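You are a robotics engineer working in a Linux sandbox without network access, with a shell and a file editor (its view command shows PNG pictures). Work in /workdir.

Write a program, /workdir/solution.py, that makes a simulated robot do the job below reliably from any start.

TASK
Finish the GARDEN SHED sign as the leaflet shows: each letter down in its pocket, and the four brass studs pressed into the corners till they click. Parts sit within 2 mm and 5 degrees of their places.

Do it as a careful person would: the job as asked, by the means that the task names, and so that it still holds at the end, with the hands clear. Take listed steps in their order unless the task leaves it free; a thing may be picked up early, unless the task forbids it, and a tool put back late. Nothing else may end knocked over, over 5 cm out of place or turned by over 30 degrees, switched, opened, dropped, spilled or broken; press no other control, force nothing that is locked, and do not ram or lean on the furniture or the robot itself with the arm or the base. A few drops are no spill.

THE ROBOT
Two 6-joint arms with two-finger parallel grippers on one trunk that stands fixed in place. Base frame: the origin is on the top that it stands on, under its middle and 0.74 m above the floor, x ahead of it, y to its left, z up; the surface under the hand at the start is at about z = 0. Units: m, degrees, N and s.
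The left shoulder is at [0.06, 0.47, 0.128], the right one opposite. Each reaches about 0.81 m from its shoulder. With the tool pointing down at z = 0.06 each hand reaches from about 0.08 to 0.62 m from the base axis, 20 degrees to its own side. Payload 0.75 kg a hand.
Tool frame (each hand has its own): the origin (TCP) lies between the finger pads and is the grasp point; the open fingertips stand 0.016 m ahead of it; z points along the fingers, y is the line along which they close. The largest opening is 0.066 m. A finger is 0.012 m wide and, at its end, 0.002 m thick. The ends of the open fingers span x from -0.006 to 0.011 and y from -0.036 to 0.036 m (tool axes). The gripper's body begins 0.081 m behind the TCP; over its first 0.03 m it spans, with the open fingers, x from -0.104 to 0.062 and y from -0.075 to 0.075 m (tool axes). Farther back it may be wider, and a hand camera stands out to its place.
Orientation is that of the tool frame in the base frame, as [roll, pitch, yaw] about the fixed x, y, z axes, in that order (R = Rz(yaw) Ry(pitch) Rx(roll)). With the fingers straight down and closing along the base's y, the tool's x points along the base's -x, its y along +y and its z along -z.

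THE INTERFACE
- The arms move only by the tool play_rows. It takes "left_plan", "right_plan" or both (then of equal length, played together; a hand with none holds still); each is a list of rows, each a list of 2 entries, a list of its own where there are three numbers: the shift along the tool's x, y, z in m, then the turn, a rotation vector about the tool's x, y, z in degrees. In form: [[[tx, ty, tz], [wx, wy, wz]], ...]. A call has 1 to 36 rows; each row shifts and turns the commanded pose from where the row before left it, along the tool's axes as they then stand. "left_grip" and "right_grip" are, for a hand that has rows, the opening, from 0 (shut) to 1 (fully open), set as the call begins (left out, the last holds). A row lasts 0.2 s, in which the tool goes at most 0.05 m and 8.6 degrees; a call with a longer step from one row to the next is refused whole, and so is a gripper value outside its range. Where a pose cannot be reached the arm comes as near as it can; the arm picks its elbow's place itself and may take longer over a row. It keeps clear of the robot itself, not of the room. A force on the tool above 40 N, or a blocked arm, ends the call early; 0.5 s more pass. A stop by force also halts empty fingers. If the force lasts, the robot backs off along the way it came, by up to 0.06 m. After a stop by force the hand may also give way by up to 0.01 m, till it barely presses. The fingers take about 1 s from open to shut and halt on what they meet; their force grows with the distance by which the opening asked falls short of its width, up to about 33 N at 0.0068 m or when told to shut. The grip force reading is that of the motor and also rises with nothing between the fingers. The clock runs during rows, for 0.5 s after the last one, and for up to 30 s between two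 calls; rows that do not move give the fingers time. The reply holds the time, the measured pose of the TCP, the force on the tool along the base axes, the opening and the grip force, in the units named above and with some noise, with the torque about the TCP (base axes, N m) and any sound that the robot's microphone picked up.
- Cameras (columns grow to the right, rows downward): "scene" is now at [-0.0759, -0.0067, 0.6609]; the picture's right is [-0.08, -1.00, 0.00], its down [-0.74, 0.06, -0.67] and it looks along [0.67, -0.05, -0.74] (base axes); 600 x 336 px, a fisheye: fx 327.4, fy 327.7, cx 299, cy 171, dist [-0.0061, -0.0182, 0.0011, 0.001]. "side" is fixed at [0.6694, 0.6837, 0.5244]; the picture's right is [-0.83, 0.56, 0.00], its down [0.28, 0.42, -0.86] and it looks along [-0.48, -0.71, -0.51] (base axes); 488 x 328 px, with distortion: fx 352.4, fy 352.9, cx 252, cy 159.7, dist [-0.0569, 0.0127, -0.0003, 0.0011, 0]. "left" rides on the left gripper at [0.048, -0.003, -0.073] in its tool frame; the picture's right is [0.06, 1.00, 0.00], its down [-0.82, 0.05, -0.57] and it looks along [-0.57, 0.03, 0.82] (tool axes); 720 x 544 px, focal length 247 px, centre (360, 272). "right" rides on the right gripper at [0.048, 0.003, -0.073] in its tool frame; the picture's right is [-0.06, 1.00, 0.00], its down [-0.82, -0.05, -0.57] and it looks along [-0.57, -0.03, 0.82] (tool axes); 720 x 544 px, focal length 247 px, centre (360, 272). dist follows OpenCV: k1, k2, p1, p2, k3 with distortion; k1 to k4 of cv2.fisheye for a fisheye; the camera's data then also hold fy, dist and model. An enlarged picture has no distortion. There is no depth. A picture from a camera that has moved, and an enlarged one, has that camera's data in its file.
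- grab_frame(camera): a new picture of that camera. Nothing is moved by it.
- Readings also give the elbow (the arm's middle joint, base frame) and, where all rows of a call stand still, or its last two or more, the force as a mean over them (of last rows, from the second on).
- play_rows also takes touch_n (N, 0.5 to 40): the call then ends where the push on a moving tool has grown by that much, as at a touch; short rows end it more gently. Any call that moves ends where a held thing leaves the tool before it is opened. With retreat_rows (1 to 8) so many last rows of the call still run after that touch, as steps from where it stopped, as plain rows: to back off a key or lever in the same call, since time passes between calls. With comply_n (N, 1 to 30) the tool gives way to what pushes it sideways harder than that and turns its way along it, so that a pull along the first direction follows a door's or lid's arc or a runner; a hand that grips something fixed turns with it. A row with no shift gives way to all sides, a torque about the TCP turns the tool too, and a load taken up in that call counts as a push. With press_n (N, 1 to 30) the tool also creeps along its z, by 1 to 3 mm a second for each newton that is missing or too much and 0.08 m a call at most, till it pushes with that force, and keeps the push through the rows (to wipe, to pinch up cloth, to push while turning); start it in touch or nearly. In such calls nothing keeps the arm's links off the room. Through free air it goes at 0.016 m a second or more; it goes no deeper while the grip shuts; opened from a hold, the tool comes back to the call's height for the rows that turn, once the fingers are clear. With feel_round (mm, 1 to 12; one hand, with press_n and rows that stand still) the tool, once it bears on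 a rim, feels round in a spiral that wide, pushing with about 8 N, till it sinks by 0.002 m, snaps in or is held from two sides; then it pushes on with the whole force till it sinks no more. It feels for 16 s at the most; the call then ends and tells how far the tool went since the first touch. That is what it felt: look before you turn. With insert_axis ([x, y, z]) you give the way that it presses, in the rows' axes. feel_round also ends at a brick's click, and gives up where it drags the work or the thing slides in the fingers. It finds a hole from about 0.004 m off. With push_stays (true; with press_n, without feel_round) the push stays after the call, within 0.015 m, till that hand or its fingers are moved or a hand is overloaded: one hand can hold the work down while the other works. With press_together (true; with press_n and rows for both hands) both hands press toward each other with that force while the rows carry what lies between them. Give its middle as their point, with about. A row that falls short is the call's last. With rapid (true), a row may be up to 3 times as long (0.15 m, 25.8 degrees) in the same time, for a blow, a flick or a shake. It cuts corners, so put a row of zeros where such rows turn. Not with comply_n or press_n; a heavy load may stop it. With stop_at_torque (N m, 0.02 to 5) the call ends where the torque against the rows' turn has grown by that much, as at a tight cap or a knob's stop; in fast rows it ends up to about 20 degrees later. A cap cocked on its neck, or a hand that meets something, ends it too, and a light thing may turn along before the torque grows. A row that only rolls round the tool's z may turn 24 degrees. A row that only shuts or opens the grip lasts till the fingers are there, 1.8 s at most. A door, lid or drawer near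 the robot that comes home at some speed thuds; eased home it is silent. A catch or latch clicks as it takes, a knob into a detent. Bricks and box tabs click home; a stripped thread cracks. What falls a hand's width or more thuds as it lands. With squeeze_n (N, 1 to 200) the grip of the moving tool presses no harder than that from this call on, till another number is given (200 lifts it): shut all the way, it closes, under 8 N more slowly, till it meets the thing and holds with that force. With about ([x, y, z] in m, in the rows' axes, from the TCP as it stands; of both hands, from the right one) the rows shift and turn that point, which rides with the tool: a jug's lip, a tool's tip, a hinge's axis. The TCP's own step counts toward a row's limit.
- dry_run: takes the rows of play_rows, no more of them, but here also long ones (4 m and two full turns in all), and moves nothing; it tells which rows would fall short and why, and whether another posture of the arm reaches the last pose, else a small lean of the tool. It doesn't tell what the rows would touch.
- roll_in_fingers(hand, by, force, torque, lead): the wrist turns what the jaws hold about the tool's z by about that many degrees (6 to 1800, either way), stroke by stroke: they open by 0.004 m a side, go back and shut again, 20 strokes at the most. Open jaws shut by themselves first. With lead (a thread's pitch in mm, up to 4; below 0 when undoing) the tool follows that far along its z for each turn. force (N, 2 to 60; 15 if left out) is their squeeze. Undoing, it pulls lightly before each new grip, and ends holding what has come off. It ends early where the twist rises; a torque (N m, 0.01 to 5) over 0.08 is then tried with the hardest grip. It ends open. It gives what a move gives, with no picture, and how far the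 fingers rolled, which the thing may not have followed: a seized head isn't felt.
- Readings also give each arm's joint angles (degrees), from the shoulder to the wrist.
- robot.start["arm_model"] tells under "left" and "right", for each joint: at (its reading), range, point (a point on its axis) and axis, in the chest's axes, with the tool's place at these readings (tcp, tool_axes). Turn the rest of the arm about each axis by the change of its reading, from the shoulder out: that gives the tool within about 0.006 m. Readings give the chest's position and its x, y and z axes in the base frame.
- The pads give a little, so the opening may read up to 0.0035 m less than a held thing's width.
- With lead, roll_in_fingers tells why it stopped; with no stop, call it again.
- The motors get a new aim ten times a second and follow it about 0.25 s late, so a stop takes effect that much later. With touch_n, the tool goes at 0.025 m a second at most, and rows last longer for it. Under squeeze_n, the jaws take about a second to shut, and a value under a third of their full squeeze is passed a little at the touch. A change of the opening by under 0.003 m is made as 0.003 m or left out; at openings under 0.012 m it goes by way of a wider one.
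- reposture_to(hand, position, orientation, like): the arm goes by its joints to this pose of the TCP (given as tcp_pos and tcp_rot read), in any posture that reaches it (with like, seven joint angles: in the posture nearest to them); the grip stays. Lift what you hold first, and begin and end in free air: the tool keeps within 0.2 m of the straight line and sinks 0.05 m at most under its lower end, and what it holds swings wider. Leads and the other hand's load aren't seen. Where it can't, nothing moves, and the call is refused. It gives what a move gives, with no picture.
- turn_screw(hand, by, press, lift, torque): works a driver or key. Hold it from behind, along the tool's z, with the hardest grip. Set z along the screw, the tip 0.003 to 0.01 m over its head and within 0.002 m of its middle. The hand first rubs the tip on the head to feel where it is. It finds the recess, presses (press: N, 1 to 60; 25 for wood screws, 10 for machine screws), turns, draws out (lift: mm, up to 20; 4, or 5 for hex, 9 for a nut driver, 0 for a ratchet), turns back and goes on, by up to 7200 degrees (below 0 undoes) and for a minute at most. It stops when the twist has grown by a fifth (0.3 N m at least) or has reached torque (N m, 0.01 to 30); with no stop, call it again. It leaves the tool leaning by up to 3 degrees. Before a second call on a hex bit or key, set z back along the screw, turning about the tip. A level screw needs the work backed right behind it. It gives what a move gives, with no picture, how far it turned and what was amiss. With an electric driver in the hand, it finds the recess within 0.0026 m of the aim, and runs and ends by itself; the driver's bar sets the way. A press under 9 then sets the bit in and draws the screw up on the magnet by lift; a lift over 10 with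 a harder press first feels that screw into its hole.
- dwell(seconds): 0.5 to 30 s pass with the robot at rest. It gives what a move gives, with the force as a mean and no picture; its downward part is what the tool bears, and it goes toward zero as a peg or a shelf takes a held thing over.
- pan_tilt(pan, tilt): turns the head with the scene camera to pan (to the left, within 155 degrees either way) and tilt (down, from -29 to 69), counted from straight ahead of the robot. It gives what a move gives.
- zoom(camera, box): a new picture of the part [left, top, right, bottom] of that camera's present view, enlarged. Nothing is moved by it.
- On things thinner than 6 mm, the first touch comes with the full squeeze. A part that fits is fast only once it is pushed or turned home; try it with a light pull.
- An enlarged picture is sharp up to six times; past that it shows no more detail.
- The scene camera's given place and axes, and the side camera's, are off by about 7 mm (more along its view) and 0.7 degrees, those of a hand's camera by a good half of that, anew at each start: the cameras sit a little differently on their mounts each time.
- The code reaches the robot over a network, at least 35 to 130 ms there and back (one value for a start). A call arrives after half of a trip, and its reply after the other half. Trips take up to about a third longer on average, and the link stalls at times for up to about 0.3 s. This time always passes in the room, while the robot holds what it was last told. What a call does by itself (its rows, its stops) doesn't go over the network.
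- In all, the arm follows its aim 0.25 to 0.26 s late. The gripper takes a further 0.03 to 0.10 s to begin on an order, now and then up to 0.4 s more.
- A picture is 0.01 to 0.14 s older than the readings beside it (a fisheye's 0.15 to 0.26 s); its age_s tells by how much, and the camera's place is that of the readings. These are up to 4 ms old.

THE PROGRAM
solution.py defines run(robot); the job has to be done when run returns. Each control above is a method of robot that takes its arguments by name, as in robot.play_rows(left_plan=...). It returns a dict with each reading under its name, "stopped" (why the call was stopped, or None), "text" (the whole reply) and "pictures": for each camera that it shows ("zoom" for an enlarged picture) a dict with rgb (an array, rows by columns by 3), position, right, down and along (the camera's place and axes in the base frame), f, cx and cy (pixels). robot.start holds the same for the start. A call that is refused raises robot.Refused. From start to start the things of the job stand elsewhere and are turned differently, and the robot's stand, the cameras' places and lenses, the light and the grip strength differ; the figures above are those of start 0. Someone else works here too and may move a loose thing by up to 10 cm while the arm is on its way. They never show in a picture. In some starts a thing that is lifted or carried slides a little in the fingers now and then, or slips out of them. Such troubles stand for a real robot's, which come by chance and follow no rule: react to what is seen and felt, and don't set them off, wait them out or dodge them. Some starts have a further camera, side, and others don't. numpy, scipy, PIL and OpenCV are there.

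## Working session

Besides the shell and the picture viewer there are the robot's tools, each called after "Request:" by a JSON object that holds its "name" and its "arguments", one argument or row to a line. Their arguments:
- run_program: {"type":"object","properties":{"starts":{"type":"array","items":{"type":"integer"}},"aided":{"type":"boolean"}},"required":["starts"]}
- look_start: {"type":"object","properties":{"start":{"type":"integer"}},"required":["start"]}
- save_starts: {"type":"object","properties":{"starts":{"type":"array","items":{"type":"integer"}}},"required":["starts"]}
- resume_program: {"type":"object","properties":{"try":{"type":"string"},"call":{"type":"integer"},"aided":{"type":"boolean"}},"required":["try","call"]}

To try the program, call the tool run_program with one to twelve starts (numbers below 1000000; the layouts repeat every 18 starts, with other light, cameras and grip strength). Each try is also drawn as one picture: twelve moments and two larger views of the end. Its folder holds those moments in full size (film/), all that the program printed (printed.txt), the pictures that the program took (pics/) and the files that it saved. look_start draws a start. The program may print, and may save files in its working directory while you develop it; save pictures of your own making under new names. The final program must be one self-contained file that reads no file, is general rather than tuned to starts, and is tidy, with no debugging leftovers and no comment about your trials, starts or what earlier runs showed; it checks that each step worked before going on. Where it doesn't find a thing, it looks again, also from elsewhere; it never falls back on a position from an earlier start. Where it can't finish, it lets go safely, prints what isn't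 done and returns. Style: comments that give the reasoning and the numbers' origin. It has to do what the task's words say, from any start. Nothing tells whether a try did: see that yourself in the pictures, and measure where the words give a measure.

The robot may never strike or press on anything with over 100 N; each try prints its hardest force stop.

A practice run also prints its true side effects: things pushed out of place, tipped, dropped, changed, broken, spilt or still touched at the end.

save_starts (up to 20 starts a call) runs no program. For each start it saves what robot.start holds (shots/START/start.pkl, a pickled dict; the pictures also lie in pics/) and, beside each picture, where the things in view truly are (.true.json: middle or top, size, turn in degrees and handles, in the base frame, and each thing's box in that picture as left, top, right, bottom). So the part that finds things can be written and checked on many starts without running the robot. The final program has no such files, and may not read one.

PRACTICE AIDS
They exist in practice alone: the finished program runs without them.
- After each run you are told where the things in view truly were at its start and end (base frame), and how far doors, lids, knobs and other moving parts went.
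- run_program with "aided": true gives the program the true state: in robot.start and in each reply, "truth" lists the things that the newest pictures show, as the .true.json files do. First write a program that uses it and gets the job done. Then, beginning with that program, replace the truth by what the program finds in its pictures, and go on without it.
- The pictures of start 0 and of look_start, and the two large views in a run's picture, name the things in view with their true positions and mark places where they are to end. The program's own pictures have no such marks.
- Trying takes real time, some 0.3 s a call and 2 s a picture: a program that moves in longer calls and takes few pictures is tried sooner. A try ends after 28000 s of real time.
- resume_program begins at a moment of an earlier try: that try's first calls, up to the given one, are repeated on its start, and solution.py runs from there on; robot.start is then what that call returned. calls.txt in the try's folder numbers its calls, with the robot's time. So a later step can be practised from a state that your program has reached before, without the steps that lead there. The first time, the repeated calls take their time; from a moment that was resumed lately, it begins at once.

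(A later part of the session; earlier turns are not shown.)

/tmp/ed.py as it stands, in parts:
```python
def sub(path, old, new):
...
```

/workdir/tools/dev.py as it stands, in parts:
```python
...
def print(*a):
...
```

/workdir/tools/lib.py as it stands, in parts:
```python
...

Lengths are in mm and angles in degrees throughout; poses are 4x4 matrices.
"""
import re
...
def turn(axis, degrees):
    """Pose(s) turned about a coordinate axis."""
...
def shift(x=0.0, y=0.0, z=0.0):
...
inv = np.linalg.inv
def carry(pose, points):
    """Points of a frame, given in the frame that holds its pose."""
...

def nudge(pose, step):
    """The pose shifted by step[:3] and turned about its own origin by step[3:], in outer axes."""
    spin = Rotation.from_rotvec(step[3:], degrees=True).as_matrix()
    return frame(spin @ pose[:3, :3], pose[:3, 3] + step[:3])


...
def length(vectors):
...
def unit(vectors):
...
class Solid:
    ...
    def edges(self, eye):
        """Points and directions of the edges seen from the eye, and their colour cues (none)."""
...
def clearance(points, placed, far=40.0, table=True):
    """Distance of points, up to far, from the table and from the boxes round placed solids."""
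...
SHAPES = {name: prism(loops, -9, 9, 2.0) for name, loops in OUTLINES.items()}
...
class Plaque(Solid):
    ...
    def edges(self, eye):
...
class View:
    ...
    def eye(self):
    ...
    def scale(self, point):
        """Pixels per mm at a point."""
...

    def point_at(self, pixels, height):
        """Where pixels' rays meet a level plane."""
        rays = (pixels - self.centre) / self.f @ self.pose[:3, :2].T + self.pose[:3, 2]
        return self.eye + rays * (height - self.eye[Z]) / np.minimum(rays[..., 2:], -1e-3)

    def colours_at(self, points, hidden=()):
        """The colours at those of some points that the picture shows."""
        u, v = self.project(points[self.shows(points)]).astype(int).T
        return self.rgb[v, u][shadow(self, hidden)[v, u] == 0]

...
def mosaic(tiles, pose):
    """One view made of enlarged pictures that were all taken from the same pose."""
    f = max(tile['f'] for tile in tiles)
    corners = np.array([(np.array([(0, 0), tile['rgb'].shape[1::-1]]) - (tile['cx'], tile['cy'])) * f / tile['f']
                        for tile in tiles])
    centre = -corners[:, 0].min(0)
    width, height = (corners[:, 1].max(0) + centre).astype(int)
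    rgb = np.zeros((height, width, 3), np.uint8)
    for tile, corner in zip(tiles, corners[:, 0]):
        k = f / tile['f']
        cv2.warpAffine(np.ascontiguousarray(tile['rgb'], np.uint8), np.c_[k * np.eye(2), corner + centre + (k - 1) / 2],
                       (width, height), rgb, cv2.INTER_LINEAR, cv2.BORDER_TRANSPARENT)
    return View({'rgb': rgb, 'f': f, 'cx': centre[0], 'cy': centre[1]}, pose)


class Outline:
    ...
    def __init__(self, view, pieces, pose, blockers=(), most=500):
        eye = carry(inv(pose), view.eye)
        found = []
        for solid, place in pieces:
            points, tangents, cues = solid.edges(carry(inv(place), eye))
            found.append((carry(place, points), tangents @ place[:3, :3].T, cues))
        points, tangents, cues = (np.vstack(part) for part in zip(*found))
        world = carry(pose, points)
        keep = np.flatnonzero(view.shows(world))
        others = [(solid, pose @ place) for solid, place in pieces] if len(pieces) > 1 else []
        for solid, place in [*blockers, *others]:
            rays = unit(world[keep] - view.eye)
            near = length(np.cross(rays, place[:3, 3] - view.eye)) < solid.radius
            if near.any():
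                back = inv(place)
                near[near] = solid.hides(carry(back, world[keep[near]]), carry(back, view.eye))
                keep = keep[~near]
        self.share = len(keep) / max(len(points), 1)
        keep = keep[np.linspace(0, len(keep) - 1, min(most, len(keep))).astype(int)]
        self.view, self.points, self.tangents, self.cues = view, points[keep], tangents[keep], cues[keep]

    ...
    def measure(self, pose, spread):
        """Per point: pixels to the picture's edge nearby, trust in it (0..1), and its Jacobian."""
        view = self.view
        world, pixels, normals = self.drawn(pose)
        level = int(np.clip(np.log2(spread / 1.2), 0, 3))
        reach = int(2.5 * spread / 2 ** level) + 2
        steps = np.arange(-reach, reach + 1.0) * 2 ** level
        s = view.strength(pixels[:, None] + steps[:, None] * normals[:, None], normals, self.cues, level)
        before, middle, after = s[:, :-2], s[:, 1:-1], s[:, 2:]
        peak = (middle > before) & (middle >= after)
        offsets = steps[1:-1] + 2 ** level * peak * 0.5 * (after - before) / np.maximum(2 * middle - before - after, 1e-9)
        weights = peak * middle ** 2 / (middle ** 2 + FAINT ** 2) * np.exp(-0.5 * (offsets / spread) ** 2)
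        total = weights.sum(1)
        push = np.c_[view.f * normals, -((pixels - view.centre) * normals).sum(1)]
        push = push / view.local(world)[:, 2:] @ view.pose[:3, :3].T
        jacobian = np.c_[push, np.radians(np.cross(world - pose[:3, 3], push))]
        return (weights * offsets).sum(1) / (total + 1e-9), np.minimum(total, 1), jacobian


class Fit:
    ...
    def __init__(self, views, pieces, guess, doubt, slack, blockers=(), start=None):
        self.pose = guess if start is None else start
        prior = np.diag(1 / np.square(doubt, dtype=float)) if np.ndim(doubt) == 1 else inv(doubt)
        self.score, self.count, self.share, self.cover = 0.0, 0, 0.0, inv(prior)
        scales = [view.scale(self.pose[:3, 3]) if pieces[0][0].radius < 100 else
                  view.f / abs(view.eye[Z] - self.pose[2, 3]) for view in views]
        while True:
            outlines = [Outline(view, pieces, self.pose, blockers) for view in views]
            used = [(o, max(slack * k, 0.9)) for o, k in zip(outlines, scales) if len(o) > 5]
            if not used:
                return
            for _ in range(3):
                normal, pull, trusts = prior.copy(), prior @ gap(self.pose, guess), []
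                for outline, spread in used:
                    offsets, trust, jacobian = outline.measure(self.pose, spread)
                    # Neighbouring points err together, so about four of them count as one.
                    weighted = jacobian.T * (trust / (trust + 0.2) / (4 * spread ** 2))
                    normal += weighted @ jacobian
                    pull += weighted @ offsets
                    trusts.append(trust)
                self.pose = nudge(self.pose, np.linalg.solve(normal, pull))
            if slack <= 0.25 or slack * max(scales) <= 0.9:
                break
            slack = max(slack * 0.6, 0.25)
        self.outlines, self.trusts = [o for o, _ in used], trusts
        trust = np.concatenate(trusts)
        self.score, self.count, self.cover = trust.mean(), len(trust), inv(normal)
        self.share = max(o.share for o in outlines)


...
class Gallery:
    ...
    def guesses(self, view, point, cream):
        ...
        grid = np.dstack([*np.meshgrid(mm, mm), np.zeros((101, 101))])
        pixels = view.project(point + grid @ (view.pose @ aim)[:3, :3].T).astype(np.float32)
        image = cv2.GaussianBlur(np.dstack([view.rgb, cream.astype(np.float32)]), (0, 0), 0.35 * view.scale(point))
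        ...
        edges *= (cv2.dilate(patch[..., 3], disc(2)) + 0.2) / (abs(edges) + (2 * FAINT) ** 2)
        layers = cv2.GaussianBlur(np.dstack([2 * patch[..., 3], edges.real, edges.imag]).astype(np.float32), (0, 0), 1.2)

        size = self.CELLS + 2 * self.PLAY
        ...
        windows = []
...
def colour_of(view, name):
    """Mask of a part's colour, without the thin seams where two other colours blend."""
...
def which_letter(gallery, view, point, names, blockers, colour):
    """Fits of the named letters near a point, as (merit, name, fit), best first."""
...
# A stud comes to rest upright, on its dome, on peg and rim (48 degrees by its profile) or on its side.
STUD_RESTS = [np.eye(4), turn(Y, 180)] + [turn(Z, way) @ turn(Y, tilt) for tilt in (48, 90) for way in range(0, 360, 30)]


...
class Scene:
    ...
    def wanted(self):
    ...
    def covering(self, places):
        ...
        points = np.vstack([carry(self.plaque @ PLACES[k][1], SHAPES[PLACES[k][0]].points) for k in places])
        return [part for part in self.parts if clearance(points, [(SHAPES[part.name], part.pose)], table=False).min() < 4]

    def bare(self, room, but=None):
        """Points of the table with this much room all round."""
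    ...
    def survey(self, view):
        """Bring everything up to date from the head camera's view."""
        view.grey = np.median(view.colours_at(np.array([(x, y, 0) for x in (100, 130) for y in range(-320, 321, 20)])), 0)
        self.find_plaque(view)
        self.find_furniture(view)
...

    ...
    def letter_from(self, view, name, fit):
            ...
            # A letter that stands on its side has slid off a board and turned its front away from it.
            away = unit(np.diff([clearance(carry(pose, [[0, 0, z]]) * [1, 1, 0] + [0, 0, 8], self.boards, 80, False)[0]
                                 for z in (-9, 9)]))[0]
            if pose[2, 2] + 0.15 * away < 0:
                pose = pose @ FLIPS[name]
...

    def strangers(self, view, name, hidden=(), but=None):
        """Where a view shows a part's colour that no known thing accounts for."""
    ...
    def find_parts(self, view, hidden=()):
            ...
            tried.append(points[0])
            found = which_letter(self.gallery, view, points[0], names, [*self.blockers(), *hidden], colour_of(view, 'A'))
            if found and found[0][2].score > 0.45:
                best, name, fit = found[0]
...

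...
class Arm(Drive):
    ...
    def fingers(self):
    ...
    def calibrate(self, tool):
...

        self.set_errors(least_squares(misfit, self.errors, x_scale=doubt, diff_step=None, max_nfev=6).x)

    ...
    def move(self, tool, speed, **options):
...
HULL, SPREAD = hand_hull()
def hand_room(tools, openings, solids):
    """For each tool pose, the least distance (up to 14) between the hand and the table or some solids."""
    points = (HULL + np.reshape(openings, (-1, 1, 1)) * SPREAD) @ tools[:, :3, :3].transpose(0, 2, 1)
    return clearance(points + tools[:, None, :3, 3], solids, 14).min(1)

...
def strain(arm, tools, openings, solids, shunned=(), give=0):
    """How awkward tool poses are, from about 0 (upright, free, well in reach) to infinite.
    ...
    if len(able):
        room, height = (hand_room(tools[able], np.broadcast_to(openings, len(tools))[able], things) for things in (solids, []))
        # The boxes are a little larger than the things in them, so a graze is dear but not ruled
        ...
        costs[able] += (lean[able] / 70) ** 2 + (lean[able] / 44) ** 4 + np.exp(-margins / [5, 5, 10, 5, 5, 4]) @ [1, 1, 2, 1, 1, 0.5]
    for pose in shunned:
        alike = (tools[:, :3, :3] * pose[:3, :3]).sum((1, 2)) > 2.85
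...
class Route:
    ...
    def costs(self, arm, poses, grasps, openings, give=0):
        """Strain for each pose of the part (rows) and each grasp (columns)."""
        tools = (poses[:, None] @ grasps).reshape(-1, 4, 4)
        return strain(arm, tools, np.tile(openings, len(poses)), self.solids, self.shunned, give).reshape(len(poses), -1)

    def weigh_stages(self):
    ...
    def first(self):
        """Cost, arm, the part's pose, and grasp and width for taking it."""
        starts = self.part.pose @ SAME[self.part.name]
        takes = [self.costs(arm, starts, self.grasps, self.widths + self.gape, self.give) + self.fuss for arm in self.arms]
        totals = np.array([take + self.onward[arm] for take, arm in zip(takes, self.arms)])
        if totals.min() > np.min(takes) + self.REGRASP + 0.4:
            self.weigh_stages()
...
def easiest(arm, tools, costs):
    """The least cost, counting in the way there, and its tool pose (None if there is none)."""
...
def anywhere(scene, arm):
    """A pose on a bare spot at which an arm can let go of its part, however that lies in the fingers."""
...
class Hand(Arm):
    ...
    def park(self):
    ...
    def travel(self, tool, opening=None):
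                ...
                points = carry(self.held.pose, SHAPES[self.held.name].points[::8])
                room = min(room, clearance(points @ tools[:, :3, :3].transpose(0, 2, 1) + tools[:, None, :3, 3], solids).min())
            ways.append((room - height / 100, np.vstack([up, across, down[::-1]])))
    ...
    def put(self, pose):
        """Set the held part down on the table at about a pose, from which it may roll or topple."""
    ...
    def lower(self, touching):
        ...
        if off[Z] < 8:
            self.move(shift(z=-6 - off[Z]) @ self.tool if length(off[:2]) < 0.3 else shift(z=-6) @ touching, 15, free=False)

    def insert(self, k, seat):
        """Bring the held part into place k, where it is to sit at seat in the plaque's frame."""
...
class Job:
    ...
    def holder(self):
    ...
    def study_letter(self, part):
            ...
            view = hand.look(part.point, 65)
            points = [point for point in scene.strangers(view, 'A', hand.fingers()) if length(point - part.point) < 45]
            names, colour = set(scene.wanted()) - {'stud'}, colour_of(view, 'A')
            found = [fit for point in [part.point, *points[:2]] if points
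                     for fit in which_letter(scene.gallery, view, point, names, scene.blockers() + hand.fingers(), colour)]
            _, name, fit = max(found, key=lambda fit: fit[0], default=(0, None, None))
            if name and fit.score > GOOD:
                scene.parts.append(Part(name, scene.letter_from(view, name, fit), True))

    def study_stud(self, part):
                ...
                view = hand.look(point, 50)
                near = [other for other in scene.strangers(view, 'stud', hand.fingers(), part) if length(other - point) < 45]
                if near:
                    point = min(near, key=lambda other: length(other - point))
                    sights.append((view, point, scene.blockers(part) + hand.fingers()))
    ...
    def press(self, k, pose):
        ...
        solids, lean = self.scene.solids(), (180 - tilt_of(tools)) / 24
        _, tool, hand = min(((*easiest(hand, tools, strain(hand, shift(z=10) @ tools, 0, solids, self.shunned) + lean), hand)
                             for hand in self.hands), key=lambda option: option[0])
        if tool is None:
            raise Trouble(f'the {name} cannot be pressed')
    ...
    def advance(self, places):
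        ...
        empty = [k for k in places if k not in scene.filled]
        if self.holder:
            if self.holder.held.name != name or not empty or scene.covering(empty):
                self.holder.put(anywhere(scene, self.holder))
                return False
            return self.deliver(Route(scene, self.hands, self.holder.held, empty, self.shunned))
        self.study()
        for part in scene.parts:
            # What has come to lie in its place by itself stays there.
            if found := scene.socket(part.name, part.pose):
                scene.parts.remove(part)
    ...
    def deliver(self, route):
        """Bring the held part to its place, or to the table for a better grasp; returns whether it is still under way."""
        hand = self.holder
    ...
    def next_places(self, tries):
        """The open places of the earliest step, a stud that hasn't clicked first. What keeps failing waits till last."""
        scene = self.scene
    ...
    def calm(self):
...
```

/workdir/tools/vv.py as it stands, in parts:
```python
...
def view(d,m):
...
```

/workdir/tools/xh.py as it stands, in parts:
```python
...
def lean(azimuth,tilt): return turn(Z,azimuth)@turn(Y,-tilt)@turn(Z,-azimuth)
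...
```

```bash
cd /workdir; cp tools/lib.py /tmp/lib_before_tidy.py; cat > /tmp/e5.py <<'E'
from ed import *
# ---- base
sub('a_base.py','''Lengths are in mm and angles in degrees throughout; poses are 4x4 matrices.
''','''The head camera finds the plaque and the loose parts by fitting their shapes to its picture. Each
arm is calibrated on the plaque with its own camera, which then guides every grasp and insertion.
A part that cannot go in as it lies is set down and taken anew. After every part, and after any
trouble, the table is surveyed again and the work goes on from what is seen.

Lengths are in mm and angles in degrees throughout; poses are 4x4 matrices.
''')
sub('a_base.py','''def nudge(pose, step):''','''def carry_each(poses, points):
    """The same for many poses at once: [pose, point, xyz]."""
    return points @ poses[:, :3, :3].transpose(0, 2, 1) + poses[:, None, :3, 3]


def nudge(pose, step):''')
# ---- vision
between('c_vision.py','    def point_at(','    def colours_at(','')
sub('c_vision.py','''        cv2.warpAffine(np.ascontiguousarray(tile['rgb'], np.uint8), np.c_[k * np.eye(2), corner + centre + (k - 1) / 2],
                       (width, height), rgb, cv2.INTER_LINEAR, cv2.BORDER_TRANSPARENT)
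''','''        placing = np.c_[k * np.eye(2), corner + centre + (k - 1) / 2]
        cv2.warpAffine(np.ascontiguousarray(tile['rgb'], np.uint8), placing, (width, height), rgb,
                       cv2.INTER_LINEAR, cv2.BORDER_TRANSPARENT)
''')
sub('c_vision.py',"        self.share = len(keep) / max(len(points), 1)\n","")
sub('c_vision.py','''        offsets = steps[1:-1] + 2 ** level * peak * 0.5 * (after - before) / np.maximum(2 * middle - before - after, 1e-9)
''','''        # The top of a parabola through three samples places a peak between them.
        between = 0.5 * (after - before) / np.maximum(2 * middle - before - after, 1e-9)
        offsets = steps[1:-1] + 2 ** level * peak * between
''')
sub('c_vision.py','''        prior = np.diag(1 / np.square(doubt, dtype=float)) if np.ndim(doubt) == 1 else inv(doubt)
        self.score, self.count, self.share, self.cover = 0.0, 0, 0.0, inv(prior)
        scales =''','''        self.score, self.count = 0.0, 0  # the share of its edge points that were found, and their number
        prior = np.diag(1 / np.square(doubt, dtype=float))
        # Of something large, the part right under the camera sets the scale.
        scales =''')
sub('c_vision.py','''        self.outlines, self.trusts = [o for o, _ in used], trusts
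        trust = np.concatenate(trusts)
        self.score, self.count, self.cover = trust.mean(), len(trust), inv(normal)
        self.share = max(o.share for o in outlines)
''','''        trust = np.concatenate(trusts)
        self.score, self.count = trust.mean(), len(trust)
''')
# ---- recognise
sub('d_recognise.py','''        layers = cv2.GaussianBlur(np.dstack([2 * patch[..., 3], edges.real, edges.imag]).astype(np.float32), (0, 0), 1.2)
''','''        layers = np.dstack([2 * patch[..., 3], edges.real, edges.imag]).astype(np.float32)
        layers = cv2.GaussianBlur(layers, (0, 0), 1.2)
''')
sub('d_recognise.py','''STUD_RESTS = [np.eye(4), turn(Y, 180)] + [turn(Z, way) @ turn(Y, tilt) for tilt in (48, 90) for way in range(0, 360, 30)]
''','''STUD_RESTS = ([np.eye(4), turn(Y, 180)]
              + [turn(Z, way) @ turn(Y, tilt) for tilt in (48, 90) for way in range(0, 360, 30)])
''')
# ---- scene
sub('e_scene.py','''        return [part for part in self.parts if clearance(points, [(SHAPES[part.name], part.pose)], table=False).min() < 4]
''','''        return [part for part in self.parts
                if clearance(points, [(SHAPES[part.name], part.pose)], table=False).min() < 4]
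''')
sub('e_scene.py','''        view.grey = np.median(view.colours_at(np.array([(x, y, 0) for x in (100, 130) for y in range(-320, 321, 20)])), 0)
''','''        # The strip between the arms' pedestals is mostly bare table.
        strip = np.array([(x, y, 0) for x in (100, 130) for y in range(-320, 321, 20)])
        view.grey = np.median(view.colours_at(strip), 0)
''')
sub('e_scene.py','''            away = unit(np.diff([clearance(carry(pose, [[0, 0, z]]) * [1, 1, 0] + [0, 0, 8], self.boards, 80, False)[0]
                                 for z in (-9, 9)]))[0]
''','''            faces = carry(pose, [(0, 0, -9), (0, 0, 9)]) * [1, 1, 0] + [0, 0, 8]
            away = unit(np.diff(clearance(faces, self.boards, 80, table=False)))[0]
''')
sub('e_scene.py','''            found = which_letter(self.gallery, view, points[0], names, [*self.blockers(), *hidden], colour_of(view, 'A'))
''','''            blockers = [*self.blockers(), *hidden]
            found = which_letter(self.gallery, view, points[0], names, blockers, colour_of(view, 'A'))
''')
# ---- arm
sub('f_arm.py',"x_scale=doubt, diff_step=None, max_nfev=6","x_scale=doubt, max_nfev=6")
# ---- plan
sub('g_plan.py',"    return clearance(points + tools[:, None, :3, 3], solids, 14).min(1)","    return clearance(carry_each(tools, points), solids, 14).min(1)")
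sub('g_plan.py',"    points = (HULL + np.reshape(openings, (-1, 1, 1)) * SPREAD) @ tools[:, :3, :3].transpose(0, 2, 1)","    points = HULL + np.reshape(openings, (-1, 1, 1)) * SPREAD")
between('g_plan.py',"        room, height = (hand_room(","    for pose in shunned:",'''        openings = np.broadcast_to(openings, len(tools))[able]
        room, height = (hand_room(tools[able], openings, things) for things in (solids, []))
        # The boxes are a little larger than the things in them, so a graze is dear but not ruled
        # out. The table is where it is.
        free = (room > -2 - give) & (height > 2.5 - give / 3)
        costs[able] = (np.where(free, 2.5 * np.exp(-room.clip(-5) / 1.6), np.inf)
                       + (lean[able] / 70) ** 2 + (lean[able] / 44) ** 4
                       + np.exp(-margins / [5, 5, 10, 5, 5, 4]) @ [1, 1, 2, 1, 1, 0.5])
''')
sub('g_plan.py','''        return strain(arm, tools, np.tile(openings, len(poses)), self.solids, self.shunned, give).reshape(len(poses), -1)
''','''        costs = strain(arm, tools, np.tile(openings, len(poses)), self.solids, self.shunned, give)
        return costs.reshape(len(poses), -1)
''')
sub('g_plan.py','''        takes = [self.costs(arm, starts, self.grasps, self.widths + self.gape, self.give) + self.fuss for arm in self.arms]
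''','''        takes = [self.costs(arm, starts, self.grasps, self.widths + self.gape, self.give) + self.fuss
                 for arm in self.arms]
''')
# ---- hand
sub('h_hand.py',"clearance(points @ tools[:, :3, :3].transpose(0, 2, 1) + tools[:, None, :3, 3], solids).min()","clearance(carry_each(tools, points), solids).min()")
sub('h_hand.py','''            self.move(shift(z=-6 - off[Z]) @ self.tool if length(off[:2]) < 0.3 else shift(z=-6) @ touching, 15, free=False)
''','''            end = shift(z=-6 - off[Z]) @ self.tool if length(off[:2]) < 0.3 else shift(z=-6) @ touching
            self.move(end, 15, free=False)
''')
# ---- job
between('i_job.py',"            points = [point for point in scene.strangers(view, 'A', hand.fingers())","            _, name, fit = max(found",'''            points = [point for point in scene.strangers(view, 'A', hand.fingers())
                      if length(point - part.point) < 45]
            names, colour = set(scene.wanted()) - {'stud'}, colour_of(view, 'A')
            blockers = scene.blockers() + hand.fingers()
            found = [fit for point in [part.point, *points[:2]] if points
                     for fit in which_letter(scene.gallery, view, point, names, blockers, colour)]
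''')
sub('i_job.py','''                near = [other for other in scene.strangers(view, 'stud', hand.fingers(), part) if length(other - point) < 45]
''','''                near = [other for other in scene.strangers(view, 'stud', hand.fingers(), part)
                        if length(other - point) < 45]
''')
sub('i_job.py','''        _, tool, hand = min(((*easiest(hand, tools, strain(hand, shift(z=10) @ tools, 0, solids, self.shunned) + lean), hand)
                             for hand in self.hands), key=lambda option: option[0])
''','''        options = [(*easiest(hand, tools, strain(hand, shift(z=10) @ tools, 0, solids, self.shunned) + lean), hand)
                   for hand in self.hands]
        _, tool, hand = min(options, key=lambda option: option[0])
''')
sub('i_job.py','''"""Bring the held part to its place, or to the table for a better grasp; returns whether it is still under way."""''','''"""Bring the held part to its place, or to the table for a better grasp; true while it is under way."""''')
sub('i_job.py','''"""The open places of the earliest step, a stud that hasn't clicked first. What keeps failing waits till last."""''','''"""The open places of the earliest step, an unclicked stud first. What keeps failing waits till last."""''')
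sub('i_job.py','''        try:
            if self.holder:
                self.holder.put(anywhere(self.scene, self.holder))
            for hand in self.hands:
                hand.park()
        except self.setbacks as trouble:
            print(f'While finishing: {trouble}')
            self.calm()
''','''        for _ in range(3):
            try:
                if self.holder:
                    self.holder.put(anywhere(self.scene, self.holder))
                for hand in self.hands:
                    hand.park()
                break
            except self.setbacks as trouble:
                print(f'While finishing: {trouble}')
                self.calm()
''')
E
cd /tmp && python e5.py; cd /workdir; tools/build.sh; awk 'length>118 {print FILENAME":"FNR": "length}' src/*.py; grep -n "point_at\|\.trusts\|\.outlines" tools/dbg.py tools/dev.py tools/vv.py; python - <<'E'
import re
s=open('/workdir/tools/lib.py').read()
for m in re.finditer(r'\n{4,}|\S\n\n# -----',s): print(s[:m.start()].count('\n'),repr(m.group()))
E
python tools/t2.py 18 2>&1 | tail -3 | cut -c1-400
```

```text
948 ']\n\n# -----'
18 16s n=21 A0[0.7] l34:8/9>8 | G0[0.7] r46:22/9>22 | R0[0.9] l46:15/10>15 | N43[2.6] l46:20/10>22 r34:0/10>0 | D0[0.2] r46:8/9>8 | E31[1.1] r46:32/4>8 | H34[0.4] r34:18/9>22 | S0[0.2] r46:8/10>8 | E0[0.5] l46:22/9>22 | D0[1.0] l46:30/9>30 | stud0[0.8] r18.0:0/2>0 | stud90[6.1] l18.5:0/7>0 l18.0:22/5>13 l18.0:25/5>22 | stud180[8.5] r18.0:30/3>52 r18.0:15/6>21 r18.0:25/5>22 | stud180[8.5] l18.0:30/
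```

```bash
cd /workdir; cat tools/build.sh; for f in src/[b-z]_*.py; do python - "$f" <<'E'
import sys
p=sys.argv[1];s=open(p).read().strip('\n');open(p,'w').write('\n\n'+s+'\n')
E
done; python - <<'E'
p='/workdir/src/a_base.py';s=open(p).read().strip('\n');open(p,'w').write(s+'\n')
E
tools/build.sh tools/dev.py; python -c "import sys; sys.path.insert(0,'tools'); import lib"; grep -n -B3 -A1 "^# ------" tools/lib.py | head -50
```

```text
#!/bin/bash
# lib.py = all modules (for offline tests); with an argument: solution.py = modules + that file
cd /workdir
cat src/[a-z]_*.py > tools/lib.py
if [ -n "$1" ]; then cat tools/lib.py "$@" > solution.py; fi
21-    """A step did not work; the job looks again and tries anew."""
22-
23-
24:# ---------------------------------------------------------------- geometry
25-
--
99-DOWN = turn(Y, 180)
100-
101-
102:# ---------------------------------------------------------------- shapes
103-
--
321-    return [(solid, tool @ shift(y=side * opening / 2)) for side, solid in shapes.items()]
322-
323-
324:# ---------------------------------------------------------------- fitting shapes to pictures
325-
--
545-    return shift(*view.pose[:3, :2] @ moves[best]) @ guess, support[best]
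546-
547-
548:# ---------------------------------------------------------------- telling what a thing is
549-
--
705-    return found
706-
707-
708:# ---------------------------------------------------------------- what lies where
709-
--
949-        self.parts += [Part('stud', shift(*point)) for point in self.strangers(view, 'stud', hidden)]
950-
951-
952:# ---------------------------------------------------------------- the arms
953-
--
1163-        self.send([self.command], opening)
1164-
1165-
1166:# ---------------------------------------------------------------- choosing grasps and ways
1167-
--
1367-    return easiest(arm, tools, costs + 14 * (1 - back @ unit(np.asarray(toward))) + (12 - hidden) / 6)
1368-
1369-
1370:# ---------------------------------------------------------------- what a hand does
1371-
--
1648-        self.move(shift(z=STANDOFF) @ tool, 50, free=False)
1649-
```

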